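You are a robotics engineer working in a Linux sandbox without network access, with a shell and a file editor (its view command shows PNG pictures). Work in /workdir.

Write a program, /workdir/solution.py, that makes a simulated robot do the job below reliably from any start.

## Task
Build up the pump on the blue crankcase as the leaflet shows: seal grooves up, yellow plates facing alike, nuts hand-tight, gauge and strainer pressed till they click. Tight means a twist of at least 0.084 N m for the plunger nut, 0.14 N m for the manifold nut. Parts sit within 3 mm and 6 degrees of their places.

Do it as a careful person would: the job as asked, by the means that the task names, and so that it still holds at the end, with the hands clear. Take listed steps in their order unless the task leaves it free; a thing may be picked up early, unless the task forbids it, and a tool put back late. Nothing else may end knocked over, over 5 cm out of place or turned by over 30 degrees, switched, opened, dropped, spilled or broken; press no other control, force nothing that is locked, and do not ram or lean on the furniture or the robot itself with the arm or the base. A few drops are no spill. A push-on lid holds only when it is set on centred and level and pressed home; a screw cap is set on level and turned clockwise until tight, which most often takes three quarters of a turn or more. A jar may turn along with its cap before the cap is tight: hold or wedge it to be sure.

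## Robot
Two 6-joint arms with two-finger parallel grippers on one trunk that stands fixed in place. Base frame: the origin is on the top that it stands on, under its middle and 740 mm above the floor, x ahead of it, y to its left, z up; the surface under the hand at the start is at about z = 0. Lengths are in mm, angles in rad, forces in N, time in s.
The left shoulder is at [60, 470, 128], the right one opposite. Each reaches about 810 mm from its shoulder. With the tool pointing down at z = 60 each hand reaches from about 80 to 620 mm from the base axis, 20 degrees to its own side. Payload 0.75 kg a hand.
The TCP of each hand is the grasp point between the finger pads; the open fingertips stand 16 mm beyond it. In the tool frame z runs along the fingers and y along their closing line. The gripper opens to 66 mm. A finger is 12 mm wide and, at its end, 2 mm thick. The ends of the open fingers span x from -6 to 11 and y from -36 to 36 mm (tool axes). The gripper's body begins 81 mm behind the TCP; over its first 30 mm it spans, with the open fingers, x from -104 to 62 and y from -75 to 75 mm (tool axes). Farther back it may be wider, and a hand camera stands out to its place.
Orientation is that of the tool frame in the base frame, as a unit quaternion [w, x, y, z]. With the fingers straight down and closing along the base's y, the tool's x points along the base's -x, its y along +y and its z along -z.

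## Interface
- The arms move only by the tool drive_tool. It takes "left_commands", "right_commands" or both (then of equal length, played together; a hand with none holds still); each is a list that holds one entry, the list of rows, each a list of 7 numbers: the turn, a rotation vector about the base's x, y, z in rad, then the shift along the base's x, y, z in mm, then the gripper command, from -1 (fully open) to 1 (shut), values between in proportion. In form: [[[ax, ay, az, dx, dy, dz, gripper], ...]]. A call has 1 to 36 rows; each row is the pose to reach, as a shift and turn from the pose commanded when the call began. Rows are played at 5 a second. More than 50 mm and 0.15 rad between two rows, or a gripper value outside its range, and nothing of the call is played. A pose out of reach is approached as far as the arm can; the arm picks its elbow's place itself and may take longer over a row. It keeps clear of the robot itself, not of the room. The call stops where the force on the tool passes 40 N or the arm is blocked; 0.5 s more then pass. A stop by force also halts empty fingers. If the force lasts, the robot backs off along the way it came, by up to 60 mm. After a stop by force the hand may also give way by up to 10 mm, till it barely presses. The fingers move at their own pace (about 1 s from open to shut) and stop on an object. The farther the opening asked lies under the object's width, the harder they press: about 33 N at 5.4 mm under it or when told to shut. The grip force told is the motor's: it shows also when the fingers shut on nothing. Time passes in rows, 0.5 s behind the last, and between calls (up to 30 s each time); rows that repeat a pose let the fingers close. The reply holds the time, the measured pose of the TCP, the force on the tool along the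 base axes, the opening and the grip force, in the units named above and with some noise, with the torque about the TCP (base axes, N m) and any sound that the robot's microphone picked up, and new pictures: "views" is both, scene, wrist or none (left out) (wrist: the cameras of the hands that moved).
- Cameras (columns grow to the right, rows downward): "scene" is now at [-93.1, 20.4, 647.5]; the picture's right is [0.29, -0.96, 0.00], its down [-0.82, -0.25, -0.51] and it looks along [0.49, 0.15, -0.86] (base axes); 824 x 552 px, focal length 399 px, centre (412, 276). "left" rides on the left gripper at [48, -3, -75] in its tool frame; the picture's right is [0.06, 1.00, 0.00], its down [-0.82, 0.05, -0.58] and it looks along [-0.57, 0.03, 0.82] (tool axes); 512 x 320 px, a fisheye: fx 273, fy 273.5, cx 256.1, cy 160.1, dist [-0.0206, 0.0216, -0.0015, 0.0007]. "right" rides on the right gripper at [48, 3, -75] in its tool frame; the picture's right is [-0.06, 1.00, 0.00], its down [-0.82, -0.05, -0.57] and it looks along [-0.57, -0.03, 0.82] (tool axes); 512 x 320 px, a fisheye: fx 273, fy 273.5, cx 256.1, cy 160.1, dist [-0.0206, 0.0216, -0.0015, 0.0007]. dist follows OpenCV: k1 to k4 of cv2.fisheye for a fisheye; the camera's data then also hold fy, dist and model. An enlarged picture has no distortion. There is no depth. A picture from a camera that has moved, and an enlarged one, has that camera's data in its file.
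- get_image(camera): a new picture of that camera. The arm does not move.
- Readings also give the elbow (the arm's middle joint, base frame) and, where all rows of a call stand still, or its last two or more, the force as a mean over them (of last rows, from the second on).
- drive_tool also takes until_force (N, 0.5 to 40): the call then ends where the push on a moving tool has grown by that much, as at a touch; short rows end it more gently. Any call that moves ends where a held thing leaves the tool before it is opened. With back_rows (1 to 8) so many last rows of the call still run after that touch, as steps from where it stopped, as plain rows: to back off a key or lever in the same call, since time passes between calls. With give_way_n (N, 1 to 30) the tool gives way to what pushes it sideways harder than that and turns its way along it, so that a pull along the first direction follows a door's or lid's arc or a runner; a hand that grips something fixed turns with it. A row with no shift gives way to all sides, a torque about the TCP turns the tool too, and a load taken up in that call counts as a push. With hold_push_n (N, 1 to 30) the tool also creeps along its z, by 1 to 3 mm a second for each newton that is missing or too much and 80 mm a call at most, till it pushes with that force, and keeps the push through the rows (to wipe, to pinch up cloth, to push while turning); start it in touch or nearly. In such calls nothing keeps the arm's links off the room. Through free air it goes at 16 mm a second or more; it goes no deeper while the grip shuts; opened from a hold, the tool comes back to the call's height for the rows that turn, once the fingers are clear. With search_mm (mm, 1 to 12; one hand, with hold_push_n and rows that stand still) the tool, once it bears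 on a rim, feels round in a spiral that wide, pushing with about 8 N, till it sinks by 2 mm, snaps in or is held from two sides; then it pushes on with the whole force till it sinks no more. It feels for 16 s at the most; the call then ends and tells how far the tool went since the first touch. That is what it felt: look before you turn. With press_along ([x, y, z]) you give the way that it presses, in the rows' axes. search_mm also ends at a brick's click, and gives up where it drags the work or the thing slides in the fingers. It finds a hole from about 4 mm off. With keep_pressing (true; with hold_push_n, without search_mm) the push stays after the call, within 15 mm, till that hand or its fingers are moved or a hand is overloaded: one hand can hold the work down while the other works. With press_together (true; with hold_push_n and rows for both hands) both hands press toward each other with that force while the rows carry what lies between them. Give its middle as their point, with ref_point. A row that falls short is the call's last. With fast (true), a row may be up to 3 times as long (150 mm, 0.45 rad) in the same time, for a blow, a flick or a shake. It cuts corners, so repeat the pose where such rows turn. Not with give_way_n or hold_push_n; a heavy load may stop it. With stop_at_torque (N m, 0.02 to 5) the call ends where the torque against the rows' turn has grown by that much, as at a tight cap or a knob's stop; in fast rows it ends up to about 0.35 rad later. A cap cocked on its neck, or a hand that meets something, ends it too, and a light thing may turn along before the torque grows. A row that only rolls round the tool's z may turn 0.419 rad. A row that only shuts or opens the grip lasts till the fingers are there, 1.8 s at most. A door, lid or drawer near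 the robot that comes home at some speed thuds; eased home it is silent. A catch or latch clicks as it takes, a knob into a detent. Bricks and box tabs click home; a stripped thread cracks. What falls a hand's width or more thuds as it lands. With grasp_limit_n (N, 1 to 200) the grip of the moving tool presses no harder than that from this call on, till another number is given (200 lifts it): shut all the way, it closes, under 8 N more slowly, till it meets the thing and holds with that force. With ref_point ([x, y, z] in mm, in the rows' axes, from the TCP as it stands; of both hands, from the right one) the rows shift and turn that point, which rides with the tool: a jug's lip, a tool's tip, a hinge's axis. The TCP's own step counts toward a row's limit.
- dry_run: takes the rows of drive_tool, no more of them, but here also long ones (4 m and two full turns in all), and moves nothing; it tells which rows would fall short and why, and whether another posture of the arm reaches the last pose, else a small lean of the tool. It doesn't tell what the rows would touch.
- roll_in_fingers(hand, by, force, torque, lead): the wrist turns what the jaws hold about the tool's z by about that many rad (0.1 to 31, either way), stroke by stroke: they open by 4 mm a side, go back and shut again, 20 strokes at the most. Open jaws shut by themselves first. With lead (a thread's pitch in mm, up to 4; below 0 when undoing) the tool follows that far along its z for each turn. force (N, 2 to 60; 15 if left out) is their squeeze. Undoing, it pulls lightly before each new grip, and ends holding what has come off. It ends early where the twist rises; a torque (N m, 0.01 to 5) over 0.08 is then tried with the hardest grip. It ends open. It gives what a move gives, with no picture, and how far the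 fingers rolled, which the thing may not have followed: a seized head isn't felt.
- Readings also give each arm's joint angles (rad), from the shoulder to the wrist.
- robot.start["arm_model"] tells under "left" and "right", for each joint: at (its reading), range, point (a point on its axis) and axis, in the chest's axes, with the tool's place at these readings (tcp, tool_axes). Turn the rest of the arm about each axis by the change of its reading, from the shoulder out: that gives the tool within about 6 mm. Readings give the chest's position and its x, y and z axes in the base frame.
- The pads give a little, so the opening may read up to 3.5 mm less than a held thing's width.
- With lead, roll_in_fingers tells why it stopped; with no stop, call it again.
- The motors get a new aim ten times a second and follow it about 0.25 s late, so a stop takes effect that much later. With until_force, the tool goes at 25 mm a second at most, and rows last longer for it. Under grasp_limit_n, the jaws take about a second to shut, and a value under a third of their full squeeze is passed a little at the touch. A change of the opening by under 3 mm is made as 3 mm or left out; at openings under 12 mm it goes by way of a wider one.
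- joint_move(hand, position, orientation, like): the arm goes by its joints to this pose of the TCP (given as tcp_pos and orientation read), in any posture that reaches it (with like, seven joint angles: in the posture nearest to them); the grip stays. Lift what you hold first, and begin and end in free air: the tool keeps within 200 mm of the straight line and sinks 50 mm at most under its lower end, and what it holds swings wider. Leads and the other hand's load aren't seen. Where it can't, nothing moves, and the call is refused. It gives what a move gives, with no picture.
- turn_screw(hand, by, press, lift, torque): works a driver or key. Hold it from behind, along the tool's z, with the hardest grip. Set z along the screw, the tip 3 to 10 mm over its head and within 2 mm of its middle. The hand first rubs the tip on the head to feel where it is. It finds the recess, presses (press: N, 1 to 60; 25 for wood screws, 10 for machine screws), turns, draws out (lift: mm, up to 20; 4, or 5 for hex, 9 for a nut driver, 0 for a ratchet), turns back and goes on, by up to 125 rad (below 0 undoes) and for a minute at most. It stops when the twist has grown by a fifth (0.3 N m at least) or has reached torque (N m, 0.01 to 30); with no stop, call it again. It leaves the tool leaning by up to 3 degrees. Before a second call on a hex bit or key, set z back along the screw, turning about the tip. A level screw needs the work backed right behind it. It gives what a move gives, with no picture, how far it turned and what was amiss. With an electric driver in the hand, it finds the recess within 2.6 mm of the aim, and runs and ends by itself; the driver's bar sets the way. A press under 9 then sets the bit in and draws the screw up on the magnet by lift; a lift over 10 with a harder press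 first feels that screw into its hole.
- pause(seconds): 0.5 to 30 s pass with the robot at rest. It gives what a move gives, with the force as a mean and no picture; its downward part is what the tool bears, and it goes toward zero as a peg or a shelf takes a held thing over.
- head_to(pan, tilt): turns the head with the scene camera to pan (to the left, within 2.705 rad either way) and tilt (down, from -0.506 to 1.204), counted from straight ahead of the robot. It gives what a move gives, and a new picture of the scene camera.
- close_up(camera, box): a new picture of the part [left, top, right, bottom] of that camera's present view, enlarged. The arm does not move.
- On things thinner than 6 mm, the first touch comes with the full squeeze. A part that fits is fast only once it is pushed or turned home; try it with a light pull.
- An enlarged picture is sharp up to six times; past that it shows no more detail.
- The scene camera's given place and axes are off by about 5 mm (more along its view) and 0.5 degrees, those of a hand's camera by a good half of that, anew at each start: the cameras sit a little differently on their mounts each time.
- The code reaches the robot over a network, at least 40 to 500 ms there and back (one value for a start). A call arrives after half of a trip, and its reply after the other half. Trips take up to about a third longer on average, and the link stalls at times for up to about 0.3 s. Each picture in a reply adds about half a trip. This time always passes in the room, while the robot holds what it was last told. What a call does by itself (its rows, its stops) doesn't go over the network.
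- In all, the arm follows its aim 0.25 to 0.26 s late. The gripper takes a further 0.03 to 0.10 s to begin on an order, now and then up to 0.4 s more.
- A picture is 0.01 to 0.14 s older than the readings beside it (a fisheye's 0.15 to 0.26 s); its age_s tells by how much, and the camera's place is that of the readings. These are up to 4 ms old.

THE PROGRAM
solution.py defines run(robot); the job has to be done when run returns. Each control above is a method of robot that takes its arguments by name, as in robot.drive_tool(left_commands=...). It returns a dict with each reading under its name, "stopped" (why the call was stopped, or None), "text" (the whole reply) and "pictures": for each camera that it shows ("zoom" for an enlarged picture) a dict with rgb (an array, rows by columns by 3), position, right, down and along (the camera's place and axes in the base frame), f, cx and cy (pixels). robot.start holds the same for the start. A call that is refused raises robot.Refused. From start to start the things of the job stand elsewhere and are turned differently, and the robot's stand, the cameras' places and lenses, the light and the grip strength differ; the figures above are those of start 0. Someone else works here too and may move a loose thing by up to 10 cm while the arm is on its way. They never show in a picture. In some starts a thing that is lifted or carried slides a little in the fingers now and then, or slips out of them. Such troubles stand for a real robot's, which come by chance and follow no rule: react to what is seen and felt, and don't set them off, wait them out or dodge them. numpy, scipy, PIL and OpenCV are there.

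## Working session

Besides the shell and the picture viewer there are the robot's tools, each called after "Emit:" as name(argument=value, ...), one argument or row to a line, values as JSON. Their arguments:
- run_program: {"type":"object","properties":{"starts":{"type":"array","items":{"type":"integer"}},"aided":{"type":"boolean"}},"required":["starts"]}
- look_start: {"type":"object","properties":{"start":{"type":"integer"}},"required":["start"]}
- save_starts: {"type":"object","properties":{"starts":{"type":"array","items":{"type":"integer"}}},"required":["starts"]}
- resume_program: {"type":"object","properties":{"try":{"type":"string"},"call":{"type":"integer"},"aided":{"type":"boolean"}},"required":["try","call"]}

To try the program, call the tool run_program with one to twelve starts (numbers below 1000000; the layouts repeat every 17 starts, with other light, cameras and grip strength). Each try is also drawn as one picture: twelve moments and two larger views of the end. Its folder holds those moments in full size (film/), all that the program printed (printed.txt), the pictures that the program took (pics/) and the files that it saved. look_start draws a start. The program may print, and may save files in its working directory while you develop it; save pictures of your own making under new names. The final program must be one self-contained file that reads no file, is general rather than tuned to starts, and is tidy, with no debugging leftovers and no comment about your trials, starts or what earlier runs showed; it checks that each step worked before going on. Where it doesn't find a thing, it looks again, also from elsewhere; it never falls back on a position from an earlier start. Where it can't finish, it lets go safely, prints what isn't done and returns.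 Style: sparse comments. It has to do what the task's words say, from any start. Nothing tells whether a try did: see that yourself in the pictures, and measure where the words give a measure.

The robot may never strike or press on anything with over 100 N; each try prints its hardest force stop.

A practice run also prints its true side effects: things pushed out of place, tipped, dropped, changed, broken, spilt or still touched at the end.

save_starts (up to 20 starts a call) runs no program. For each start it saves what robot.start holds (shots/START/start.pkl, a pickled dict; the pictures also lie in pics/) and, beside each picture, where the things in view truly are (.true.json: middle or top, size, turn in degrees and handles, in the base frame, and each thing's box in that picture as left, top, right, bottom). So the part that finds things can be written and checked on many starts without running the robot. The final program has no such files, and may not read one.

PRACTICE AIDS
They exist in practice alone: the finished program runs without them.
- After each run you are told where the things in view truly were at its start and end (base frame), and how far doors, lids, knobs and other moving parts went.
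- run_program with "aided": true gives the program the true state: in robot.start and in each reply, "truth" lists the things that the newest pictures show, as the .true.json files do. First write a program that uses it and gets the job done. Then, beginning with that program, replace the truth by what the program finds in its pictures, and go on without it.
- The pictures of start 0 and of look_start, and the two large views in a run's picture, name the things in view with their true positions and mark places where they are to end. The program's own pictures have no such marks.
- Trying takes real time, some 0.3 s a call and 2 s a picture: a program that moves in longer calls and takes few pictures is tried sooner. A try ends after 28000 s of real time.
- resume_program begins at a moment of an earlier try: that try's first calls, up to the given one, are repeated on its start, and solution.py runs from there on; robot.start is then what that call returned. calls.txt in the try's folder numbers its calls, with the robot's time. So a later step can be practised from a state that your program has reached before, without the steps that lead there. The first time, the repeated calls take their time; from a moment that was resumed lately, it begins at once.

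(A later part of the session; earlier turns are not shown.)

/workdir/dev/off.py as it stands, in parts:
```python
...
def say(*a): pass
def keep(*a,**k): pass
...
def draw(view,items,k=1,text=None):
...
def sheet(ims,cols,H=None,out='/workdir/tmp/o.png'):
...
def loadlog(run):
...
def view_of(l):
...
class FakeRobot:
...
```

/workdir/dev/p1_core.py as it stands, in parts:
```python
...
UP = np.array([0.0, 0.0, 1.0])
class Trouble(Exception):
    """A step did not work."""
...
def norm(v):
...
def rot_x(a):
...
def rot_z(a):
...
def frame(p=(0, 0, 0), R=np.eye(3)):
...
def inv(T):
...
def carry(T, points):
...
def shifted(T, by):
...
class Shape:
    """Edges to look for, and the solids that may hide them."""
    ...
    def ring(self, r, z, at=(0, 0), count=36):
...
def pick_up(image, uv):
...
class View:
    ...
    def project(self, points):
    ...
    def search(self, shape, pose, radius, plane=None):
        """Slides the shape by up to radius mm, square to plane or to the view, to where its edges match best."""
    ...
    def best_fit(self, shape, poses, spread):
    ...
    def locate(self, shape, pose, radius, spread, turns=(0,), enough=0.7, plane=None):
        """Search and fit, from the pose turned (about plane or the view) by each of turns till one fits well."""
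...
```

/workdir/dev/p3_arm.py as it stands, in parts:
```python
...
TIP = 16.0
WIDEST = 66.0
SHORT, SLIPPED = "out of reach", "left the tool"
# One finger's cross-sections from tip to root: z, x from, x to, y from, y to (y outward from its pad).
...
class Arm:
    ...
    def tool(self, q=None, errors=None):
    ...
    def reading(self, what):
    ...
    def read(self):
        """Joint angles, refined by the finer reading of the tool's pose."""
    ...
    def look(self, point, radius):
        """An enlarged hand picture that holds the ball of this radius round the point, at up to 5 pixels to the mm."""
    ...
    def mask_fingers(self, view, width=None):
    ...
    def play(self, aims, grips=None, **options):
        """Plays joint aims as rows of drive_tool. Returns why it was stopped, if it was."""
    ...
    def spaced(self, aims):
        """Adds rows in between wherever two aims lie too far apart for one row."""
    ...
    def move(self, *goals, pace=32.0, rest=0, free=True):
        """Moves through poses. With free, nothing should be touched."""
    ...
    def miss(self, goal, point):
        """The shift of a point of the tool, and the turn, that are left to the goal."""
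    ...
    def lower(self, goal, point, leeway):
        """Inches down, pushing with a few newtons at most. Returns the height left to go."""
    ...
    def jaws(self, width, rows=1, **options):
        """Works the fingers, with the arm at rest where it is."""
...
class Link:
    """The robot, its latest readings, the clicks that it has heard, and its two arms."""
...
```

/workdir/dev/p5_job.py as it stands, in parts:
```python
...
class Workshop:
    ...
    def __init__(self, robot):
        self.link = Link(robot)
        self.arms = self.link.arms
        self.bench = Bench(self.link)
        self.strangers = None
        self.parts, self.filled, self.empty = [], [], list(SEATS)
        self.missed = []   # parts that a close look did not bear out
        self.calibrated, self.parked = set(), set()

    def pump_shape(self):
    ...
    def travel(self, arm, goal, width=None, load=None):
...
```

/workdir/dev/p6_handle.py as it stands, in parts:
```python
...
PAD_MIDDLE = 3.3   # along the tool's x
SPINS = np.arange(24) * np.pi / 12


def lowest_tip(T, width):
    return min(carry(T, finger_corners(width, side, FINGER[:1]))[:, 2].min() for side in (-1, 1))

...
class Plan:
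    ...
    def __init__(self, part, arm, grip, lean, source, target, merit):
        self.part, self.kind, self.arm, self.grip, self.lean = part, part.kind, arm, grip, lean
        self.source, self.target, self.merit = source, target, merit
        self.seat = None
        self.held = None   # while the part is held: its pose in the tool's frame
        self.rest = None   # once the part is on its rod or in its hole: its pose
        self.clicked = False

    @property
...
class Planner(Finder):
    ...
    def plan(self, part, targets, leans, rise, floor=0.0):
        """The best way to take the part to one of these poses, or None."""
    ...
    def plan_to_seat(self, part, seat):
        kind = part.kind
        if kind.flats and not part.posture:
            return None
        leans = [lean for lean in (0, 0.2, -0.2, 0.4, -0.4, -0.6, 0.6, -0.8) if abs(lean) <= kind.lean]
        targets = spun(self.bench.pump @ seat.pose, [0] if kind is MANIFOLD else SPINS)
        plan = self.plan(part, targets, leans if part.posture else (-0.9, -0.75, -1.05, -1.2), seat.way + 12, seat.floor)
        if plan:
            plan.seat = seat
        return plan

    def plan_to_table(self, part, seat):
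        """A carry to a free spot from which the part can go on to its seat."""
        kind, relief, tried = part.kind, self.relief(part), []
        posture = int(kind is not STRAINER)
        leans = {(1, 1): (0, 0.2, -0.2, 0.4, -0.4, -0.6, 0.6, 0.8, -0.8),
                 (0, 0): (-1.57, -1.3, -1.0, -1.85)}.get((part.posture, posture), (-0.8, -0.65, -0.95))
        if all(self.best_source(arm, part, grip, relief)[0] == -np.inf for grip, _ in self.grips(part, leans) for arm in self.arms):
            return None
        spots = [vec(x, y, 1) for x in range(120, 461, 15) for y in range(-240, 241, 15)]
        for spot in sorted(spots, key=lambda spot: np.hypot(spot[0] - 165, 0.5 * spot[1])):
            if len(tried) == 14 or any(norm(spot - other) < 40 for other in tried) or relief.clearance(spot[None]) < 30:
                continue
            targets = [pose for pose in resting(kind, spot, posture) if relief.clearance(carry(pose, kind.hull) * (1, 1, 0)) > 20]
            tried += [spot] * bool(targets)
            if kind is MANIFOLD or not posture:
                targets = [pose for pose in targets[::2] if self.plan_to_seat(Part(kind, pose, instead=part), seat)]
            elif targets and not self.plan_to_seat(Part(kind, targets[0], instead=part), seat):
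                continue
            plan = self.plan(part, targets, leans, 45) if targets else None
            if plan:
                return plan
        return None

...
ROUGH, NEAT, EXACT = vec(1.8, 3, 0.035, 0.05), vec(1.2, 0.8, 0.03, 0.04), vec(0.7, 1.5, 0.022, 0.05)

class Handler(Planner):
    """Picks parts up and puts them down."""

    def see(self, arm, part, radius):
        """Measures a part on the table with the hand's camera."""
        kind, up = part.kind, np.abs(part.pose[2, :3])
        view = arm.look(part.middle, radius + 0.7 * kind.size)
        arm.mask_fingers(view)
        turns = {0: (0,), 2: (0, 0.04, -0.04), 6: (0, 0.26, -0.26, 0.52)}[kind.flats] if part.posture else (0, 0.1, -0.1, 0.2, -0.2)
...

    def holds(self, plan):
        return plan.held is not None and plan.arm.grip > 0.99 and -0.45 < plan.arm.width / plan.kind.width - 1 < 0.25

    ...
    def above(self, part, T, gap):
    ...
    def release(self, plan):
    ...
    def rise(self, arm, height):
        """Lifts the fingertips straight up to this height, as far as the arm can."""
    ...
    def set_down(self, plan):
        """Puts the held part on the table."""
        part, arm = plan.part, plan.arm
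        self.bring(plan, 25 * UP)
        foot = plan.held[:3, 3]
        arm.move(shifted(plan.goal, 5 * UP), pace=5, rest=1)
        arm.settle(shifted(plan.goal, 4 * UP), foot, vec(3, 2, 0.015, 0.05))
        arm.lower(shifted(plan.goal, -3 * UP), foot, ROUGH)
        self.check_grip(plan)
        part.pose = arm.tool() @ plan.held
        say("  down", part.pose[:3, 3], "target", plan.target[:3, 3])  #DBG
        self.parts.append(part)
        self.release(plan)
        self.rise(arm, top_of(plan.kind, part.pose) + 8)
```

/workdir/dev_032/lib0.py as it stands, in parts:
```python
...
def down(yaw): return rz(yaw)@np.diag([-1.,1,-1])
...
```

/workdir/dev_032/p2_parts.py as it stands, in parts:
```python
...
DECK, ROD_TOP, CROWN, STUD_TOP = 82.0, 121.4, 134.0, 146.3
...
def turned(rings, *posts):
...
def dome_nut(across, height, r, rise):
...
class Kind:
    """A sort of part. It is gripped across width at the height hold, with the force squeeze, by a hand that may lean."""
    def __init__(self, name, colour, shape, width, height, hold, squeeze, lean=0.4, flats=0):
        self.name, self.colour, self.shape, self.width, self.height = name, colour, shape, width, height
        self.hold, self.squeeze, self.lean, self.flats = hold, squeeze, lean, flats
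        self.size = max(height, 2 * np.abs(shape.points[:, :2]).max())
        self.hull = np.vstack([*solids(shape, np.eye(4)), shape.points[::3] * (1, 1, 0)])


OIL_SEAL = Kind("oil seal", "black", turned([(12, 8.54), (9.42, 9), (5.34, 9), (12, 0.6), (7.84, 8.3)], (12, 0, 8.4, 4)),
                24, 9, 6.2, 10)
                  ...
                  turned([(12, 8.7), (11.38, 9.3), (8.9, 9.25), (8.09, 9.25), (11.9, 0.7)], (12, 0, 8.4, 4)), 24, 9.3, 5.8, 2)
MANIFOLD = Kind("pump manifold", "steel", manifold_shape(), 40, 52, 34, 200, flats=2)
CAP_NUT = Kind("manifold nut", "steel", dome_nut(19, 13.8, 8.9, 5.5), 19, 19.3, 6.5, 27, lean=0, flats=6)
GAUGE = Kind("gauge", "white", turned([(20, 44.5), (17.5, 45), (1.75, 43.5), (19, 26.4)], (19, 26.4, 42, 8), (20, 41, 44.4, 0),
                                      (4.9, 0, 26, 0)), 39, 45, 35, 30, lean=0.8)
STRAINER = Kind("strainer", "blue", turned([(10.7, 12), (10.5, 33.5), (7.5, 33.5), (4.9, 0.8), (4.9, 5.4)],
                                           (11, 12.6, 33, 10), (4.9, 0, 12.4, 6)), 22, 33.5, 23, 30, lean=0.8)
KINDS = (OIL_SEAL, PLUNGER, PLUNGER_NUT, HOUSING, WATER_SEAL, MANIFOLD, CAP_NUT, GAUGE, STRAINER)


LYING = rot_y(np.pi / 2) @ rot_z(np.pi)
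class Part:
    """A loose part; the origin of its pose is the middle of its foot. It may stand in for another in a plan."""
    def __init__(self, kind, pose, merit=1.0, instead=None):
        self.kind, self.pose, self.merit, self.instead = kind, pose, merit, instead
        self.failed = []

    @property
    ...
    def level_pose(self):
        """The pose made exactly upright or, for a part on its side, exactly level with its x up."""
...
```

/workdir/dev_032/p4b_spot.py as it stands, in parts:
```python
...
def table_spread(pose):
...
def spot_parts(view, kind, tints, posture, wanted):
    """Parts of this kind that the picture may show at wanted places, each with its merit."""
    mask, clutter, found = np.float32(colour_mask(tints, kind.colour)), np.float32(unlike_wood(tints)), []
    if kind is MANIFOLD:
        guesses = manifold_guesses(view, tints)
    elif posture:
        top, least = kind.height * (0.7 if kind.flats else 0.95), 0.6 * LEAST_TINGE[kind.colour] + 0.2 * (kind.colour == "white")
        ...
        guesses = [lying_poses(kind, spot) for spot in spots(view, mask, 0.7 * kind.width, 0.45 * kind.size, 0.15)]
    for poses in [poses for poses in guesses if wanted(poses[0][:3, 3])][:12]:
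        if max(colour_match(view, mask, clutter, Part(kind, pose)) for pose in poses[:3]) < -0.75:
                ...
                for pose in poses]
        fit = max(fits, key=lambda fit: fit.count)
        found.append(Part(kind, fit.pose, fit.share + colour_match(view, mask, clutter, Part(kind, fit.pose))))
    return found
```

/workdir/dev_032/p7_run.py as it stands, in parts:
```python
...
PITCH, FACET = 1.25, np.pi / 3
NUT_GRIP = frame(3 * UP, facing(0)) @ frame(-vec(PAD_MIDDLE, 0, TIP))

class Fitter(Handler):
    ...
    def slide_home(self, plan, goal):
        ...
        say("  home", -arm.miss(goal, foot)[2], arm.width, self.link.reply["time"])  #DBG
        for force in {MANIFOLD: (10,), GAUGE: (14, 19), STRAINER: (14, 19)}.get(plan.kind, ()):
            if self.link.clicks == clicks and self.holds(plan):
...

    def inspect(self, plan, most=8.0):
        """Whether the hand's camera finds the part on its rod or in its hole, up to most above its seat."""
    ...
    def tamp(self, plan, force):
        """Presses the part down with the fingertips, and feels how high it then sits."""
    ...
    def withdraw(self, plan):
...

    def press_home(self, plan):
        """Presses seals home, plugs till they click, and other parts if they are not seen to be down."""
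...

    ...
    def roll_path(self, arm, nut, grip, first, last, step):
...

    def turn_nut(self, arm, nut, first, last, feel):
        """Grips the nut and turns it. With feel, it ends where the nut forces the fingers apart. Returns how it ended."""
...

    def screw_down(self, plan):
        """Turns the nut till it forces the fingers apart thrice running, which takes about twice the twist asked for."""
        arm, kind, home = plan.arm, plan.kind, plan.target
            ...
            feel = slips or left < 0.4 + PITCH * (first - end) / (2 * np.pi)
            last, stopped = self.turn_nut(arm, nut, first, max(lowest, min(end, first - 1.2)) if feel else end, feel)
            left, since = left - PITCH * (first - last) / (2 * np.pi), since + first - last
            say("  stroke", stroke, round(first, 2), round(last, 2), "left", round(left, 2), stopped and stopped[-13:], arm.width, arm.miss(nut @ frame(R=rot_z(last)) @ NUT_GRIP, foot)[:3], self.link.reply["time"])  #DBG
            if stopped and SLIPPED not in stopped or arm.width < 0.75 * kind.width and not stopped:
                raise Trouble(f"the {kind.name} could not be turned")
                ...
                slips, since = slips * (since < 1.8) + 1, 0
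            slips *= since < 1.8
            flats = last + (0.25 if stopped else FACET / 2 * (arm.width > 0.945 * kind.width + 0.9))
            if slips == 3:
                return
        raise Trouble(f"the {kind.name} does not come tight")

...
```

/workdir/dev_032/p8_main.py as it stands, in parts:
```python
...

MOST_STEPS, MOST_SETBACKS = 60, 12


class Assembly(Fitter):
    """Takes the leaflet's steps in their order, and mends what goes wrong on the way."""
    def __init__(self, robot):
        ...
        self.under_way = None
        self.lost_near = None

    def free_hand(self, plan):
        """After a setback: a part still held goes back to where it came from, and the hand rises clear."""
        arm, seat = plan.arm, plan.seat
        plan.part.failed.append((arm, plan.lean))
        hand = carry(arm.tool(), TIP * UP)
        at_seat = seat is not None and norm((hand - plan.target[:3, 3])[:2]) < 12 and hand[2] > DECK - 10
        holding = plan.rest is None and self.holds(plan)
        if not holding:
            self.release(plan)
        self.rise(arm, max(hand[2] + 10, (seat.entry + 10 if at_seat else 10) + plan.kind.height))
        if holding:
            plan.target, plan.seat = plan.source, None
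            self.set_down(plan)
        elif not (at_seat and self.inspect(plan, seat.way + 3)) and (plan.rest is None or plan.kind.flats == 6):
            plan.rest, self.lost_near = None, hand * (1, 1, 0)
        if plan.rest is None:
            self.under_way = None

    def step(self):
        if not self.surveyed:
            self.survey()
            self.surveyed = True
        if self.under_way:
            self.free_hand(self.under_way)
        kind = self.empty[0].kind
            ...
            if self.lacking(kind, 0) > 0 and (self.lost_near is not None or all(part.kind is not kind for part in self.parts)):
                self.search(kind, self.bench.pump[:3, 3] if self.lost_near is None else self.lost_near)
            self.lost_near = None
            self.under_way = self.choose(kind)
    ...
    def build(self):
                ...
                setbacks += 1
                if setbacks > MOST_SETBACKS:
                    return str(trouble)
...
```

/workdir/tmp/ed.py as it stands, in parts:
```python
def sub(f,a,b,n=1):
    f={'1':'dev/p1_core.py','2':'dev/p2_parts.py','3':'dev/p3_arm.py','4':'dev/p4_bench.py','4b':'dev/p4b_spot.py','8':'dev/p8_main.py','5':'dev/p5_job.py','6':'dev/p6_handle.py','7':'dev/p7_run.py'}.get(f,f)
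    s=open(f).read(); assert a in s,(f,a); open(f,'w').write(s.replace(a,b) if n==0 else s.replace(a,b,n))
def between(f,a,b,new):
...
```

```bash
cd /workdir; python tmp/feel.py 032_start{4,11,13,14,16} | cut -c1-170; for s in 4 8 11 12 13 14 15 16; do echo "s$s $(grep -E 'after tamp|seated \[|DONE' runs/032_start$s/say.txt | grep -B3 -E 'DONE (water|oil|pump|stra)' | grep -v -- '--' | sed -E 's/  after tamp (\S+).*/f\1/; s/  seated \[.* +(\S+) *\] (\S+) .*/v\1(\2)/; s/DONE (\S+).*/\1;/' | tr '\n' ' ' | sed -E 's/(plunger|seal|manifold|ceramic|gauge); //g' | cut -c1-330)"; done
```

```text
== 032_start4
plunger nut [ left g28 14 14 12/12.2>12.2 | 16 8 11/12.2>12.2 | 15 12 24/12.2>12.2 | 34/13.1>13.1* | 36/13.3>13.3* | 35/13.5>13.5* 1.208
plunger nut [ left g27 15 15 12/12.2>12.4 | 13 10 12/12.2>12.4 | 13 15 30/12.2>12.4 | 34/13.3>13.3* | 34/13.7>13.7* | 27/13.9>13.9* 0.203
plunger nut [ left g24 12 13 9/12.2>12.2 | 21 39 34/12.2>13.9* | 29/13.9>13.9* | 22/14.0>14.0* 0.783
manifold nut  right g30 16 18 13/18.4>18.5 | 15 11 20/18.2>18.4 | 53 51/18.4>20.2* | 46/20.5>20.5* | 35/20.5>20.5* 0.342
manifold nut  left g30 11 12 13/18.2>18.4 | 13 9 14/18.2>18.4 | 12 13 15/18.2>18.5 | 53 64/18.2>20.2* | 44/20.5>20.5* | 30/20.9>20.9* -0.433
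== 032_start11
plunger nut [ left g29 10 8 8/12.3>12.3 | 11 5 10/12.3>12.3 | 20 31/12.3>13.1* | 27/13.5>13.5* | 24/13.7>13.7* 1.046
plunger nut [ left g28 13 8 9/12.3>12.3 | 11 25 35/12.3>12.9* | 30/13.7>13.7* | 28/13.9>13.9* 0.972
plunger nut [ left g26 9 9 20/12.3>12.3 | 33 23/12.7>13.9* | 23/14.1>14.1* | 13 9 25/13.9>13.7* 0.127
manifold nut  left g30 14 10 17/18.1>18.4 | 13 53 46/18.1>20.1* | 36/20.7>20.7* | 23/20.7>20.7* 1.035
manifold nut  left g29 13 17 14/18.2>18.4 | 14 7 14/18.2>18.4 | 51 50/18.2>20.1* | 33/20.7>20.7* | 29/20.7>20.7* 0.244
== 032_start13
plunger nut [ left g28 11 13 17/12.3>12.3 | 19 31 33/12.3>13.2* | 32/13.4>13.4* | 28/13.6>13.6* 1.554
plunger nut [ left g28 19 17 15/12.3>12.3 | 18 27 39/12.3>13.2* | 33/13.4>13.4* | 32/13.9>13.9* -0.72
plunger nut [ left g28 12 18 16/12.3>12.3 | 13 27 38/12.3>13.2* | 25/13.4>13.4* | 34/13.6>13.6* 0.88
manifold nut  right g29 12 12 12/18.3>18.5 | 10 13 12/18.3>18.5 | 50 38/18.5>20.5* | 34/20.7>20.7* | 27/20.9>20.9* 0.116
manifold nut  left g29 19 19 18/18.0>18.3 | 18 19 20/18.3>18.3 | 60 37/18.3>20.5* | 34/20.7>20.7* | 30/20.9>20.9* 0.004
== 032_start14
plunger nut [ left g26 6 9 18/12.1>12.1 | 33 29/12.4>13.6* | 25/13.6>13.6* | 28/13.6>13.6* 0.806
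plunger nut [ left g26 15 24 29/12.1>13.3* | 30/13.6>13.6* | 28/13.9>13.9* 1.557
plunger nut [ left g26 8 12 11/12.1>12.1 | 21 36 28/12.4>13.9* | 20/13.9>13.9* | 21/13.9>13.9* 1.132
== 032_start16
plunger nut [ left g29 36/13.3>13.3* | 34/13.3>13.3* | 41/13.3>13.3* 1.181
plunger nut [ left g30 12 17 34/12.2>12.2 | 33/13.3>13.3* | 32/13.7>13.7* | 28/13.7>13.7* -0.495
plunger nut [ left g29 8 16 43/12.2>13.0* | 35 22/13.0>14.0* | 6 35 32/13.7>13.7* 1.324
manifold nut  left g30 16 16 15/18.0>18.4 | 14 53 48/18.0>20.2* | 45/20.5>20.5* | 16/20.2>20.2* 1.121
manifold nut  left g30 13 12 16/18.4>18.4 | 14 18 13/18.4>18.4 | 14 14 17/18.4>18.4 | 56 49/18.4>20.2* | 38/20.5>20.5* | 31/20.9>20.9* 0.585
s4 f0.986 v-1.34(0.751) oil; f0.549 v-1.63(0.887) oil; f0.663 v-1.81(0.791) oil; f-0.357 v0.81(0.535) water; f-0.196 v0.4(0.875) water; f0.025 v0.08(0.543) water; v0.73(0.924) pump; v-0.43(0.797) v0.42(0.59) strainer; 
s8 f1.189 v-1.18(0.75) oil; f0.256 v-1.63(0.918) oil; f1.044 v-0.84(0.506) oil; f0.29 v0.92(0.814) water; f0.092 v0.47(0.742) water; f0.18 v1.27(0.783) water; v0.68(0.963) pump; f0.701 f0.84 v-2.61(0.285) strainer; 
s11 f1.279 v-1.99(0.77) oil; f1.617 v-1.97(0.743) oil; f1.241 v-1.47(0.685) oil; f0.915 v1.63(0.766) water; f1.386 v1.71(0.757) water; f0.805 v0.95(0.805) water; v0.2(0.928) pump; v0.24(0.841) v2.63(0.584) strainer; 
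s12 f0.906 v1.68(0.613) oil; f0.836 v-1.27(0.834) oil; f0.49 v-1.05(0.73) oil; f0.847 v0.89(0.813) water; f0.538 v2.41(0.799) water; f-0.039 v0.64(0.799) water; v0.52(0.863) pump; v-0.49(0.814) v1.08(0.524) strainer; 
s13 f1.047 v-0.92(0.666) oil; f1.008 v-0.08(0.576) oil; f0.76 v-1.71(0.65) oil; f0.073 v1.01(0.566) water; f0.201 v1.(0.849) water; f0.714 v1.23(0.851) water; v1.03(0.982) pump; v0.(0.806) v-0.49(0.547) strainer; 
s14 f0.706 v-1.15(0.767) oil; f0.452 v-0.29(0.651) oil; f0.623 v-0.31(0.626) oil; f0.019 v1.17(0.795) water; f-1.264 v0.64(0.815) water; f0.024 v0.51(0.878) water; v0.3(0.928) pump; 
s15 f1.139 v-2.09(0.707) oil; f1.234 v-1.46(0.782) oil; f0.802 v-0.48(0.792) oil; f-9.117 v-1.21(0.567) water; f0.02 v0.45(0.783) water; f0.68 v-0.13(0.784) water; v0.2(0.956) pump; v0.49(0.791) v0.76(0.599) strainer; 
s16 f1.27 v-1.58(0.811) oil; f1.056 v-1.72(0.801) oil; f0.883 v-1.28(0.83) oil; f0.161 v0.72(0.562) water; f-8.688 v1.33(0.749) water; f0.916 v1.64(0.831) water; f3.45 f3.334 v2.55(0.901) pump; v0.59(0.852) v1.16(0.63) strainer; 
```

```bash
cd /workdir; cp -r dev dev_ctx6
grep -n -A12 "TROUBLE" runs/032_start9/say.txt | grep -E "see|SEARCH|TROUBLE|PLAN" | cut -c1-170 | head -20; grep -B22 -A3 "after tamp -9" runs/032_start15/say.txt | cut -c1-150
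```

```text
508:TROUBLE the plunger nut is not in the hand 1274.8 [wall 766 cpu 77]
686:TROUBLE the right arm was stopped in row 8 (right hand): the held thing left the tool; the commanded pose is now the measured one 1702.5 [wall 997 cpu 94]
688-SEARCH [ 418.73 -244.21    0.  ] [('water seal', 393.0, -314.0, 1, np.float64(0.95)), ('water seal', 1.0, -293.0, 1, np.float64(0.86)), ('water seal', 488.0, -272.0, 
689-PLAN water seal [ 392.68 -313.67    4.71] -> -42.0 right lean 0 merit 16.2 bold 0 t 1710.8 [wall 1007 cpu 97]
690-      #109 see
691-  see water seal [ 392.27 -313.44    1.15] moved [-0.42  0.23  1.09] 0.906
692-      #110 see
693-  see water seal [ 392.23 -313.16    1.06] moved [-0.04  0.28 -0.09] 0.952
820:TROUBLE there is no clear way for the arm 1915.1 [wall 1166 cpu 112]
821-PLAN pump manifold [  19.07 -181.16   26.26] -> 0 right lean 0.2 merit 15.162 bold 0 t 1919.8 [wall 1167 cpu 112]
823:TROUBLE there is no clear way for the arm 1919.8 [wall 1169 cpu 114]
824-PLAN pump manifold [  19.07 -181.16   26.26] -> 0 right lean -0.2 merit 14.382 bold 0 t 1924.3 [wall 1171 cpu 114]
825-      #124 see
826-  see pump manifold [  19.42 -181.46    0.49] moved [ 0.34 -0.28  0.23] 0.979
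827-      #125 see
828-  see pump manifold [  19.53 -181.34    0.41] moved [ 0.1   0.11 -0.08] 0.972
884:TROUBLE the pump manifold does not go home 2025.1 [wall 1250 cpu 118]
921:TROUBLE the pump manifold does not go home 2077.6 [wall 1289 cpu 120]
962:TROUBLE the pump manifold does not go home 2133.9 [wall 1331 cpu 123]
997:TROUBLE the pump manifold does not go home 2184.0 [wall 1366 cpu 125]
  pump [ 0.12  0.15  0.05  0.07 -0.09  0.08] 0.973 121.625
    settled 2 [ 0.08 -0.11 -0.09  4.   -1.48  1.33]
    lower [ 0.3   1.35 -3.29] [5.6, 13.7, 3.2]
    lower [-0.15  1.5   0.83] [4.4, 11.1, 3.4]
  peck (0, 0, 0) -0.834 23.5 1805.1
    lower [ -0.03   1.18 -13.17] [-2.5, -6.1, -0.9]
    lower [ -0.14   0.97 -12.99] [1.2, 4.1, 5.6]
    lower [ -0.38   0.81 -10.4 ] [0.1, 1.0, 2.4]
  STOPPED 866 drive_tool stopped in row 2 (right hand): the held thing left the tool; the commanded pose is now the measured one
    lower [-0.02  0.85 -8.29] [2.9, 5.0, 2.5]
    lower [-0.04  0.86 -6.78] [-5.0, -12.1, 0.5]
    lower [-0.39 -0.47 -4.18] [-2.7, -5.0, 3.3]
    lower [-0.45 -0.82 -3.61] [2.2, 5.2, 4.5]
    lower [-0.3  -1.08 -2.21] [2.9, 6.5, 4.0]
    lower [-0.24 -1.1  -2.13] [-0.8, -2.5, 3.5]
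    lower [-0.36 -0.21  1.4 ] [3.8, 7.4, 3.9]
  home -3.402 19.5 1820.5
    settled 0 [ 0.31  0.77  1.4   4.45 -3.48  0.96]
    lower [ 0.    0.91 -3.01] [3.3, 6.8, 2.5]
    lower [ 0.04  0.78 -0.41] [3.7, 5.7, 2.4]
  before tamp -2.594 22.3
    press 10 [2.0, 2.7, 14.0] [273.56   4.05 111.22] 0
  after tamp -9.117 21.2
      #109 seated
  seated [-0.12  0.04 -1.21] 0.567 60.111
DONE water seal -42.0 high -1.21 t 1836.3 [wall 1035 cpu 89]
```

```bash
cd /workdir; grep -A1 "#.* see" runs/032_start9/say.txt | grep -B1 "water" | grep -v '^--' | paste - - | cut -c1-130; RAW=1 python tmp/v.py 4 260 032_start9:tag=see/kind=water
```

```text
      #105 see	  see water seal [ 417.2  -249.08    0.34] moved [0.02 0.44 0.33] 0.908
      #106 see	  see water seal [ 416.39 -249.16    1.25] moved [-0.81 -0.09  0.91] 0.92
      #109 see	  see water seal [ 392.27 -313.44    1.15] moved [-0.42  0.23  1.09] 0.906
      #110 see	  see water seal [ 392.23 -313.16    1.06] moved [-0.04  0.28 -0.09] 0.952
      #114 see	  see water seal [   2.17 -293.38    0.26] moved [ 0.97 -0.66  0.25] 0.92
      #115 see	  see water seal [   2.17 -294.01    1.36] moved [ 0.   -0.64  1.1 ] 0.944
      #119 see	  see water seal [ 487.36 -271.04    0.56] moved [-0.37  0.65  0.47] 0.519
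      #120 see	  see water seal [ 486.72 -270.85    1.49] moved [-0.65  0.19  0.93] 0.604
```

View /workdir/tmp/o.png

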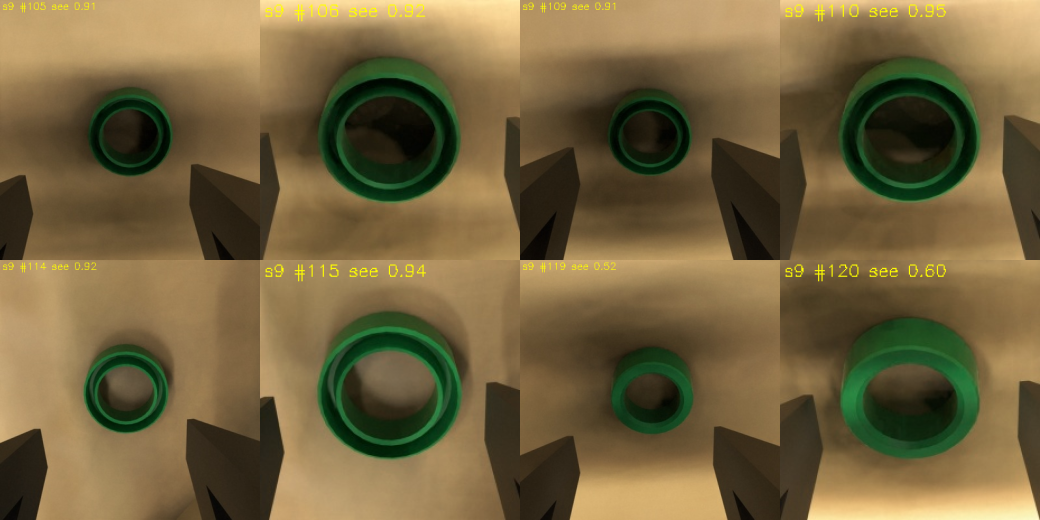

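```bash
cd /workdir; cat > tmp/e1.py <<'E'
exec(open('tmp/ed.py').read())
between('2','OIL_SEAL = Kind(','MANIFOLD = Kind(','''OIL_SEAL = Kind("oil seal", "black", turned([(12, 8.54), (9.42, 9), (5.34, 9), (7.84, 8.3), (12, 0.6), (4.1, 0)], (12, 0, 8.4, 4)),
                24, 9, 6.2, 10)
PLUNGER = Kind("ceramic plunger", "white", turned([(8, 29), (7.2, 30), (4.23, 30), (8, 0.45), (4.23, 0)], (8, 0, 29, 10)),
               16, 30, 19, 20)
PLUNGER_NUT = Kind("plunger nut", "brass", dome_nut(13, 9.3, 6.2, 3.2), 13, 12.6, 5.5, 27, lean=0, flats=6)
HOUSING = Kind("seal housing", "brass",
               turned([(14, 11.25), (13.32, 12), (8.35, 12), (14, 6.85), (14, 4), (14, 0.15), (8.35, 0)], (14, 0, 11.2, 4)),
               28, 12, 6.5, 20)
WATER_SEAL = Kind("water seal", "green",
                  turned([(12, 8.7), (11.38, 9.3), (8.9, 9.25), (8.09, 9.25), (11.9, 0.7), (8.09, 0)], (12, 0, 8.4, 4)),
                  24, 9.3, 5.8, 3.2)
''')
between('6','class Handler(Planner):','    def holds(','''def measure(view, part, radius):
    """The fit of a part that rests on the table within radius of where it is thought to be."""
    kind, pose = part.kind, part.level_pose()
    up = np.abs(pose[2, :3])
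    spread = np.r_[3 - up, 0.003 + 0.2 * up]
    turns = {0: (0,), 2: (0, 0.04, -0.04), 6: (0, 0.26, -0.26, 0.52)}[kind.flats] if part.posture else (0, 0.1, -0.1, 0.2, -0.2)
    fit = view.locate(kind.shape, pose, radius, spread, turns, 0.8, UP)
    if fit.share > 0.8:
        return fit
    starts = [frame(T[:3, 3] + (x, y, 0), rot_z(angle) @ T[:3, :3])
              for T in (pose, fit.pose) for x in (-3, 0, 3) for y in (-3, 0, 3) for angle in turns[:3]]
    return max(fit, view.best_fit(kind.shape, starts, spread), key=lambda fit: fit.count)


class Handler(Planner):
    """Picks parts up and puts them down."""

    def see(self, arm, part, radius):
        """Measures a part on the table with the hand's camera, and which way round it lies if that is in doubt."""
        kind = part.kind
        view = arm.look(part.middle, radius + 0.7 * kind.size)
        arm.mask_fingers(view)
        fit = measure(view, part, radius)
        keep("see", view, fit=fit.pose, share=fit.share, kind=kind.name, arm=arm.name, width=arm.width)  #DBG
        say("  see", kind.name, fit.pose[:3, 3], "moved", fit.pose[:3, 3] - part.pose[:3, 3], fit.share)  #DBG
        if kind is not MANIFOLD and (part.posture < 1 or kind in self.dropped) and part.reversals < 2:
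            other = measure(view, Part(kind, fit.pose @ kind.end_for_end), radius)
            say("  reversed", fit.share, fit.count, "->", other.share, other.count)  #DBG
            if other.share > max(0.45, fit.share + 0.1) and other.count > 0.75 * fit.count:
                part.pose, part.reversals = other.pose, part.reversals + 1
                raise Trouble(f"the {kind.name} lies the other way round")
        if fit.share < 0.33:
            self.parts.remove(part)
            self.missed.append(part)
            raise Trouble(f"the {kind.name} is not where it was")
        part.pose = fit.pose

''')
sub('2','''        self.hull = np.vstack''','''        self.end_for_end = frame(height * UP, rot_x(np.pi))
        self.hull = np.vstack''')
sub('2',"        self.failed = []\n","        self.failed, self.reversals = [], 0\n")
sub('5',"        self.missed = []   # parts that a close look did not bear out\n","        self.missed = []       # parts that a close look did not bear out\n        self.dropped = set()   # kinds of which one has left the hand\n")
sub('6','''        part.pose = arm.tool() @ plan.held
''','''        part.pose = arm.tool() @ plan.held
        part.pose[2, 3] = plan.target[2, 3]
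''')
E
python tmp/e1.py; cat > tmp/t6.py <<'E'
exec(open('/workdir/dev/off.py').read())
import re
K={k.name:k for k in KINDS}; res={}
for s in (0,4,7,8,9,10,11,12,13,14,15,16):
    L=loadlog(f'032_start{s}'); link=Link(FakeRobot(s))
    for i,l in enumerate(L):
        if l['tag']!='see' or l['share']<.3 or 'pump' in l['kind']: continue
        if len(res.get(l['kind'],[]))>=30 and not (s==9 and 'water' in l['kind']): continue
        if i%2 and 'strainer' not in l['kind'] and s!=9: continue
        k=K[l['kind']]; v=view_of(l); link.arms[l['arm']=='right'].mask_fingers(v,l['width'])
        a=measure(v,Part(k,l['fit']),6); b=measure(v,Part(k,a.pose@k.end_for_end),6)
        res.setdefault(k.name,[]).append((a.share,b.share,b.share-a.share,b.count/a.count))
        if b.share>a.share-0.03 and k in(STRAINER,) or b.share>a.share+.05: print(s,i,k.name,'%.2f %d -> %.2f %d'%(a.share,a.count,b.share,b.count))
for k,r in res.items(): r=np.array(r); print(k,len(r),'mean',r.mean(0),'max',r.max(0))
E
timeout 560 python tmp/t6.py
```

```text
0 28 oil seal 0.67 85 -> 0.74 53
0 42 ceramic plunger 0.82 74 -> 0.93 63
0 52 ceramic plunger 0.90 81 -> 0.99 67
4 26 oil seal 0.64 82 -> 0.69 51
7 48 ceramic plunger 0.69 61 -> 0.79 54
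8 48 ceramic plunger 0.80 71 -> 0.97 65
8 142 strainer 0.54 49 -> 0.75 63
8 143 strainer 0.58 52 -> 0.80 66
9 27 oil seal 0.69 86 -> 0.77 54
9 119 water seal 0.51 74 -> 0.63 51
9 120 water seal 0.56 80 -> 0.69 56
11 48 ceramic plunger 0.75 67 -> 0.85 58
12 46 ceramic plunger 0.85 76 -> 1.00 68
13 38 oil seal 0.60 77 -> 0.70 51
oil seal 30 mean [ 0.82  0.76 -0.05  0.53] max [0.9  0.85 0.1  0.66]
ceramic plunger 30 mean [0.79 0.8  0.01 0.78] max [0.91 1.   0.17 0.92]
plunger nut 30 mean [ 0.73  0.58 -0.15  0.64] max [ 0.83  0.77 -0.04  0.78]
seal housing 30 mean [ 0.84  0.75 -0.08  0.7 ] max [0.93 0.91 0.04 0.81]
water seal 30 mean [ 0.83  0.78 -0.05  0.51] max [0.93 0.88 0.14 0.7 ]
manifold nut 21 mean [ 0.65  0.58 -0.08  0.53] max [0.74 0.72 0.02 0.72]
strainer 18 mean [ 0.65  0.48 -0.17  0.66] max [0.81 0.8  0.22 1.28]
gauge 7 mean [ 0.81  0.28 -0.53  0.26] max [ 0.91  0.37 -0.47  0.34]
```

```bash
cd /workdir; cat > tmp/t7.py <<'E'
exec(open('/workdir/dev/off.py').read())
K={k.name:k for k in KINDS}; ims=[]
for name,rs in (('water seal',np.arange(7.5,12.6,.5)),('oil seal',np.arange(3.5,12.6,.5))):
  print(name,rs); k=K[name]
  for s in (0,4,7,8,9,10,11,12,13,14,15,16):
    L=loadlog(f'032_start{s}'); link=Link(FakeRobot(s)); n=0
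    for i,l in enumerate(L):
        if l['tag']!='see' or l['share']<.3 or l['kind']!=name: continue
        n+=1
        if n!=2 and not(s==9 and i in(119,120)): continue
        v=view_of(l)
        P=np.array([np.median(pick_up(v.image,v.project(carry(l['fit'],Shape().ring(r,k.height).points))).mean(1)) for r in rs])
        print(s,i,(100*P).round().astype(int))
        if name=='oil seal' and len(ims)<6: ims.append(draw(v,[],1))
sheet(ims,6,170)
E
python tmp/t7.py
```

```text
water seal [ 7.5  8.   8.5  9.   9.5 10.  10.5 11.  11.5 12.  12.5]
0 110 [29 41 41 24 19 20 21 27 46 57 58]
4 104 [31 44 48 31 20 20 21 24 41 55 63]
7 104 [31 36 38 26 18 20 19 22 36 55 63]
8 109 [32 45 49 32 21 21 22 23 44 55 60]
9 106 [29 35 40 32 22 17 21 26 44 52 56]
9 119 [30 35 36 36 40 39 39 39 42 43 44]
9 120 [39 43 45 45 46 46 46 47 51 52 53]
10 110 [36 38 41 32 22 18 21 26 41 52 57]
11 108 [38 50 52 38 29 28 30 34 47 57 61]
12 109 [35 48 45 31 24 25 26 28 42 58 67]
13 114 [13 21 27 18 11 11 11 15 33 42 46]
14 122 [16 24 28 22 15 14 12 16 36 49 50]
15 106 [12 19 24 17 10  9 10 13 30 37 40]
16 107 [38 44 46 35 29 28 29 30 44 52 54]
oil seal [ 3.5  4.   4.5  5.   5.5  6.   6.5  7.   7.5  8.   8.5  9.   9.5 10.  10.5 11.  11.5 12.  12.5]
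0 28 [ 5  5  6  9 12 13 13 14 24 18 17 14 12 13 13 14 17 27 38]
4 26 [ 7  7  8 10 13 14 14 21 25 26 22 17 15 14 15 15 19 31 39]
7 29 [11 12 13 16 31 30 30 25 41 36 27 18 26 30 30 30 27 41 51]
8 29 [23 24 25 28 43 47 47 43 42 34 43 33 41 46 46 46 44 58 72]
9 27 [27 29 29 30 31 32 32 32 47 52 41 27 31 32 32 32 34 50 58]
10 32 [21 25 25 27 40 41 41 33 51 46 36 27 35 40 40 40 37 51 61]
11 29 [24 25 26 28 45 48 48 41 59 56 48 32 41 46 46 45 41 52 60]
12 27 [34 26 25 29 37 37 39 34 51 39 41 27 32 36 36 36 36 46 55]
13 28 [30 27 26 27 40 41 42 36 52 49 44 30 37 40 40 40 40 45 56]
14 32 [10 11 13 20 24 23 23 30 35 38 28 23 26 29 29 30 35 47 47]
15 30 [14 16 18 21 33 35 35 28 50 37 36 22 29 33 33 32 31 42 52]
16 29 [13 14 14 15 17 18 18 20 30 30 27 18 18 18 18 18 22 32 41]
```

View /workdir/tmp/o.png

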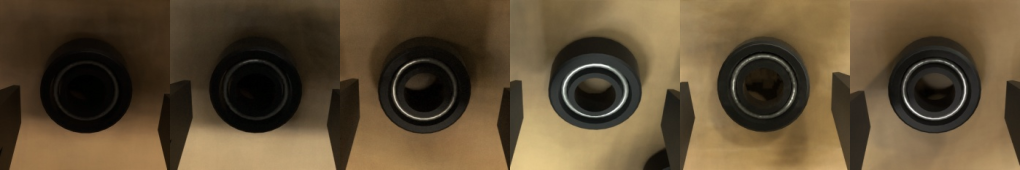

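```bash
cd /workdir; cat > tmp/e2.py <<'E'
exec(open('tmp/ed.py').read())
sub('6','''class Handler(Planner):''','''def lies_reversed(view, kind, fit, other):
    """Whether other, the fit of the part turned end for end, is the true one. A seal's back is plain."""
    if kind not in GROOVES:
        return other.share > max(0.45, fit.share + 0.1) and other.count > fit.count
    facing_us = fit if carry(inv(fit.pose), view.eye)[2] > 0 else other
    circles = [carry(facing_us.pose, Shape().ring(r, kind.height).points) for r in np.linspace(*GROOVES[kind], 9)]
    shades = np.median(pick_up(view.image, view.project(circles)).mean(2), axis=1)
    say("  shades", (100 * shades).round())  #DBG
    return other.share > 0.33 and (shades.max() > 1.3 * shades.min()) == (facing_us is other)


class Handler(Planner):''')
sub('6',"            if other.share > max(0.45, fit.share + 0.1) and other.count > 0.75 * fit.count:\n","            if lies_reversed(view, kind, fit, other):\n")
sub('2','''

LYING = ''','''GROOVES = {OIL_SEAL: (6, 10), WATER_SEAL: (8.6, 10.2)}   # the radii between which a seal's face shows its groove
LYING = ''')
sub('2','GAUGE, STRAINER)\n\nGROOVES','GAUGE, STRAINER)\nGROOVES') if 'GAUGE, STRAINER)\n\nGROOVES' in open('dev/p2_parts.py').read() else None
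# flipping
sub('6','''        posture = int(kind is not STRAINER)
        leans = {(1, 1): (0, 0.2, -0.2, 0.4, -0.4, -0.6, 0.6, 0.8, -0.8),
                 (0, 0): (-1.57, -1.3, -1.0, -1.85)}.get((part.posture, posture), (-0.8, -0.65, -0.95))
''','''        posture = int(kind is not STRAINER and part.posture >= 0)
        leans = TABLE_LEANS[part.posture, posture]
''')
sub('6','''SPINS = np.arange(24) * np.pi / 12
''','''SPINS = np.arange(24) * np.pi / 12
# The leans of the grips that serve to set a part down, by its posture before and after.
TABLE_LEANS = {(1, 1): (0, 0.2, -0.2, 0.4, -0.4, -0.6, 0.6, 0.8, -0.8), (0, 0): (-1.57, -1.3, -1.0, -1.85),
               (0, 1): (-0.7, -0.64, -0.76, -0.9), (1, 0): (-0.8, -0.65, -0.95), (-1, 0): (-2.3, -2.24, -2.38)}
''')
sub('6','''        if kind.flats and not part.posture:
            return None''','''        if part.posture < 0 or kind.flats and not part.posture:
            return None''')
sub('6','''            if kind is MANIFOLD or not posture:
                targets = [pose for pose in targets[::2] if self.plan_to_seat(Part(kind, pose, instead=part), seat)]
            elif targets and not self.plan_to_seat(Part(kind, targets[0], instead=part), seat):
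                continue''','''            if kind is MANIFOLD or not posture and not kind.flats:
                targets = [pose for pose in targets[::2] if self.plan_to_seat(Part(kind, pose, instead=part), seat)]
            elif posture and targets and not self.plan_to_seat(Part(kind, targets[0], instead=part), seat):
                continue''')
# press home
between('7','    def press_home(','    # Nuts.','''    def look_over(self, plan):
        """Takes the fingers off the part and looks for it, at its seat and then all along its way."""
        self.withdraw(plan)
        return self.inspect(plan) or self.inspect(plan, plan.seat.way + 6)

    def press_home(self, plan):
        """Presses seals home, plugs till they click, and other parts if they are not seen to be down."""
        kind, felt = plan.kind, np.inf
        for force in (0, 10, 16, 21):
            if force:
                clicks = self.link.clicks
                self.tamp(plan, force + 4 * (kind in PLUGS and force < 20))
                felt, plan.clicked = plan.high, plan.clicked or self.link.clicks > clicks
            seen = self.look_over(plan)
            down = seen and plan.high < (4 if kind is MANIFOLD else 2.2) or abs(felt) < 1.8 and not (seen and plan.high > 4)
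            if kind in PLUGS and plan.clicked or kind not in PLUGS and down and (force or kind not in GROOVES):
                return
            if not seen and felt < -3:
                plan.rest = None
                raise Trouble(f"the {kind.name} is not at its seat")
            if not seen and not force:
                plan.rest = shifted(plan.target, (max(0, plan.high) + 6) * UP)
        if kind not in PLUGS or not (seen and down):
            self.take_off(plan)
            raise Trouble(f"the {kind.name} does not go home")

    def take_off(self, plan):
        """Grips a part that is stuck on its way, so that it can be put back on the table."""
        arm, kind = plan.arm, plan.kind
        pose = shifted(plan.target, max(0, plan.high) * UP)
        goal, pad = pose @ plan.grip, carry(inv(plan.grip), UP * kind.hold)
        arm.move(shifted(goal, UP * max(3, -arm.miss(goal, pad)[2])), pace=8, rest=1, free=False)
        arm.lower(goal, pad, NEAT)
        arm.jaws(0, 3, grasp_limit_n=max(6, kind.squeeze))
        plan.held, plan.rest = inv(arm.tool()) @ pose, None

''')
sub('7','NUT_GRIP = frame','PLUGS = (GAUGE, STRAINER)\nTIGHT = {PLUNGER_NUT: 0.084, CAP_NUT: 0.14}   # N m\nTWIST_DOUBT = 0.11\nNUT_GRIP = frame')
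sub('7','for force in {MANIFOLD: (10,), GAUGE: (14, 19), STRAINER: (14, 19)}.get(plan.kind, ()):','for force in (14, 19) if plan.kind in PLUGS else (10,) * (plan.kind is MANIFOLD):')
between('7','    def turn_nut(','    def screw_down(','''    def turn_nut(self, plan, nut, first, last, feel):
        """Grips the nut and turns it. With feel, it ends where the twist has grown or the nut forces the fingers apart.

        Returns the angle reached and why it ended early."""
        arm = plan.arm
        if not feel:
            aims = [arm.aim] + arm.spaced(self.roll_path(arm, nut, NUT_GRIP, first, last, 0.12))
            stopped = arm.play(aims, [1.0] * len(aims))
            plan.twists.append(arm.reading("wrist_torque")[2])
            return last, stopped
        arm.jaws(0)
        narrowest, angle = arm.width, first
        for ahead in np.linspace(first, last, int((first - last) / 0.3) + 2)[1:]:
            stopped, angle = arm.play(arm.spaced(self.roll_path(arm, nut, NUT_GRIP, angle, ahead, 0.1))), ahead
            plan.twists.append(arm.reading("wrist_torque")[2])
            say("      feel", round(angle, 2), plan.twists[-1], arm.width, arm.reading("gripper_force"), stopped and stopped[-50:-37], np.median(plan.twists))  #DBG
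            if plan.twists[-1] - np.median(plan.twists) > TIGHT[plan.kind] + TWIST_DOUBT:
                return angle, FIRM
            if stopped or arm.width > narrowest + 0.5:
                return angle, stopped or SLIPPED
            narrowest = min(narrowest, arm.width)
        return angle, None

''')
sub('7','''"""Turns the nut till it forces the fingers apart thrice running, which takes about twice the twist asked for."""''','''"""Turns the nut till the twist is well over what is asked, or till it forces the fingers apart thrice running."""''')
sub('7','self.turn_nut(arm, nut,','self.turn_nut(plan, nut,')
sub('7','''            if stopped and SLIPPED not in stopped or''','''            flats = last + (0.25 if stopped else FACET / 2 * (arm.width > 0.945 * kind.width + 0.9))
            if stopped == FIRM:
                return
            if stopped and SLIPPED not in stopped or''')
sub('7','''            slips *= since < 1.8
            flats = last + (0.25 if stopped else FACET / 2 * (arm.width > 0.945 * kind.width + 0.9))
''','''            slips *= since < 1.8
''')
sub('3','SHORT, SLIPPED = "out of reach", "left the tool"','SHORT, SLIPPED, FIRM = "out of reach", "left the tool", "tight"   # why a move ends')
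sub('6','        self.clicked = False\n','        self.clicked, self.twists = False, []\n')
between('8','MOST_STEPS','class Assembly','MOST_STEPS, MOST_SETBACKS, MOST_SEARCHES = 80, 24, 8\n\n\n')
between('8','    def free_hand(','    def step(','''    def free_hand(self, plan):
        """After a setback: a part still held goes back to where it came from, and the hand rises clear."""
        arm, kind, seat = plan.arm, plan.kind, plan.seat
        plan.part.failed.append((arm, plan.lean))
        hand = carry(arm.tool(), TIP * UP)
        at_seat = seat is not None and (plan.rest is not None or norm((hand - plan.target[:3, 3])[:2]) < 12 and hand[2] > DECK - 10)
        holding, was_held = plan.rest is None and self.holds(plan), plan.held is not None
        if not holding:
            self.release(plan)
        self.rise(arm, max(hand[2] + 10, (seat.entry + 10 if at_seat else 10) + kind.height * holding + 10))
        if holding:
            plan.target, plan.seat = plan.source, None
            self.set_down(plan)
        elif at_seat:
            self.travel(arm, self.above(Part(kind, shifted(plan.target, seat.way * UP)), plan.target @ plan.grip, 8))
            if not self.inspect(plan, seat.way + 6) and kind.flats == 6:
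                plan.rest = None
        if plan.rest is None:
            self.under_way = None
            if not holding:
                self.lost_near = hand * (1, 1, 0)
                self.dropped |= {kind} if was_held or at_seat else set()

''')
sub('8','''                self.search(kind, self.bench.pump[:3, 3] if self.lost_near is None else self.lost_near)
''','''                self.searches += 1
                self.search(kind, self.bench.pump[:3, 3] if self.lost_near is None else self.lost_near)
''')
sub('8','        self.lost_near = None\n','        self.lost_near, self.searches = None, 0\n')
sub('8','if setbacks > MOST_SETBACKS:','if setbacks > MOST_SETBACKS or self.searches > MOST_SEARCHES:')
sub('4b','''    for poses in [poses for poses in guesses''','''    for poses in [poses for poses in guesses''')
sub('4b','''        fit = max(fits, key=lambda fit: fit.count)
''','''        fit = max(fits, key=lambda fit: fit.count)
        if not posture:
            poses = [frame(T[:3, 3], rot_z(angle) @ T[:3, :3]) for T in (fit.pose, fit.pose @ kind.end_for_end) for angle in (-0.13, 0, 0.13)]
            fit = max([fit] + [view.fit(kind.shape, view.search(kind.shape, pose, 5, UP), table_spread(pose), reaches=(4, 3, 2))
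                               for pose in poses], key=lambda fit: fit.count)
''')
E
python tmp/e2.py; sed -n 1,200p dev/p8_main.py | sed -n 1,75p; cat tmp/t2.py
```

```text
# ---------------------------------------------------------------- the job

MOST_STEPS, MOST_SETBACKS, MOST_SEARCHES = 80, 24, 8


class Assembly(Fitter):
    """Takes the leaflet's steps in their order, and mends what goes wrong on the way."""

    def __init__(self, robot):
        super().__init__(robot)
        self.surveyed = False
        self.under_way = None
        self.lost_near, self.searches = None, 0

    def free_hand(self, plan):
        """After a setback: a part still held goes back to where it came from, and the hand rises clear."""
        arm, kind, seat = plan.arm, plan.kind, plan.seat
        plan.part.failed.append((arm, plan.lean))
        hand = carry(arm.tool(), TIP * UP)
        at_seat = seat is not None and (plan.rest is not None or norm((hand - plan.target[:3, 3])[:2]) < 12 and hand[2] > DECK - 10)
        holding, was_held = plan.rest is None and self.holds(plan), plan.held is not None
        if not holding:
            self.release(plan)
        self.rise(arm, max(hand[2] + 10, (seat.entry + 10 if at_seat else 10) + kind.height * holding + 10))
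        if holding:
            plan.target, plan.seat = plan.source, None
            self.set_down(plan)
        elif at_seat:
            self.travel(arm, self.above(Part(kind, shifted(plan.target, seat.way * UP)), plan.target @ plan.grip, 8))
            if not self.inspect(plan, seat.way + 6) and kind.flats == 6:
                plan.rest = None
        if plan.rest is None:
            self.under_way = None
            if not holding:
                self.lost_near = hand * (1, 1, 0)
                self.dropped |= {kind} if was_held or at_seat else set()

    def step(self):
        if not self.surveyed:
            self.survey()
            self.surveyed = True
        if self.under_way:
            self.free_hand(self.under_way)
        kind = self.empty[0].kind
        if self.under_way is None:
            if self.lacking(kind, 0) > 0 and (self.lost_near is not None or all(part.kind is not kind for part in self.parts)):
                self.searches += 1
                self.search(kind, self.bench.pump[:3, 3] if self.lost_near is None else self.lost_near)
            self.lost_near = None
            self.under_way = self.choose(kind)
            self.pick(self.under_way)
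            (self.place if self.under_way.seat else self.set_down)(self.under_way)
        plan = self.under_way
        if plan.seat:
            (self.tighten if kind.flats == 6 else self.press_home)(plan)
            self.empty.remove(plan.seat)
            self.filled.append(plan.seat)
            say("DONE", kind.name, plan.seat.y, "high", plan.high, "t", self.link.reply["time"], clock())  #DBG
        self.under_way = None

    def build(self):
        """Returns why the pump could not be finished, or None."""
        setbacks = 0
        for _ in range(MOST_STEPS):
            try:
                self.step()
            except Trouble as trouble:
                say("TROUBLE", trouble, self.link.reply["time"], clock())  #DBG
                setbacks += 1
                if setbacks > MOST_SETBACKS or self.searches > MOST_SEARCHES:
                    return str(trouble)
            if not self.empty:
                return None
exec(open('/workdir/dev/off.py').read())
def say(*a): print(*a)
for run,idx,kind in (('032_start4',int(sys.argv[1]),GAUGE),('032_start13',int(sys.argv[2]),HOUSING),('032_start9',123,MANIFOLD)):
    job=state_at(run,idx); job.link.reply=dict(job.link.reply); plan=job.choose(kind); arm=plan.arm
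    goal=job.above(plan.part,plan.source@plan.grip,25); start=arm.tool(); relief=job.relief()
    print(arm.q,arm.joints(goal),goal[:3,3],'room at goal',relief.room(arm,goal,job.opening(kind)))
    for h in (200,240,280,320):
        above=[arm.leant(frame((T[0,3],T[1,3],h),T[:3,:3]),0.0) for T in (start,goal)]
        if any(T is None for T in above): print(h,'none'); continue
        print(h,[(int(relief.room(arm,arm.tool(q),job.opening(kind),10))) for q in arm.path(*above,20)][::2])
```

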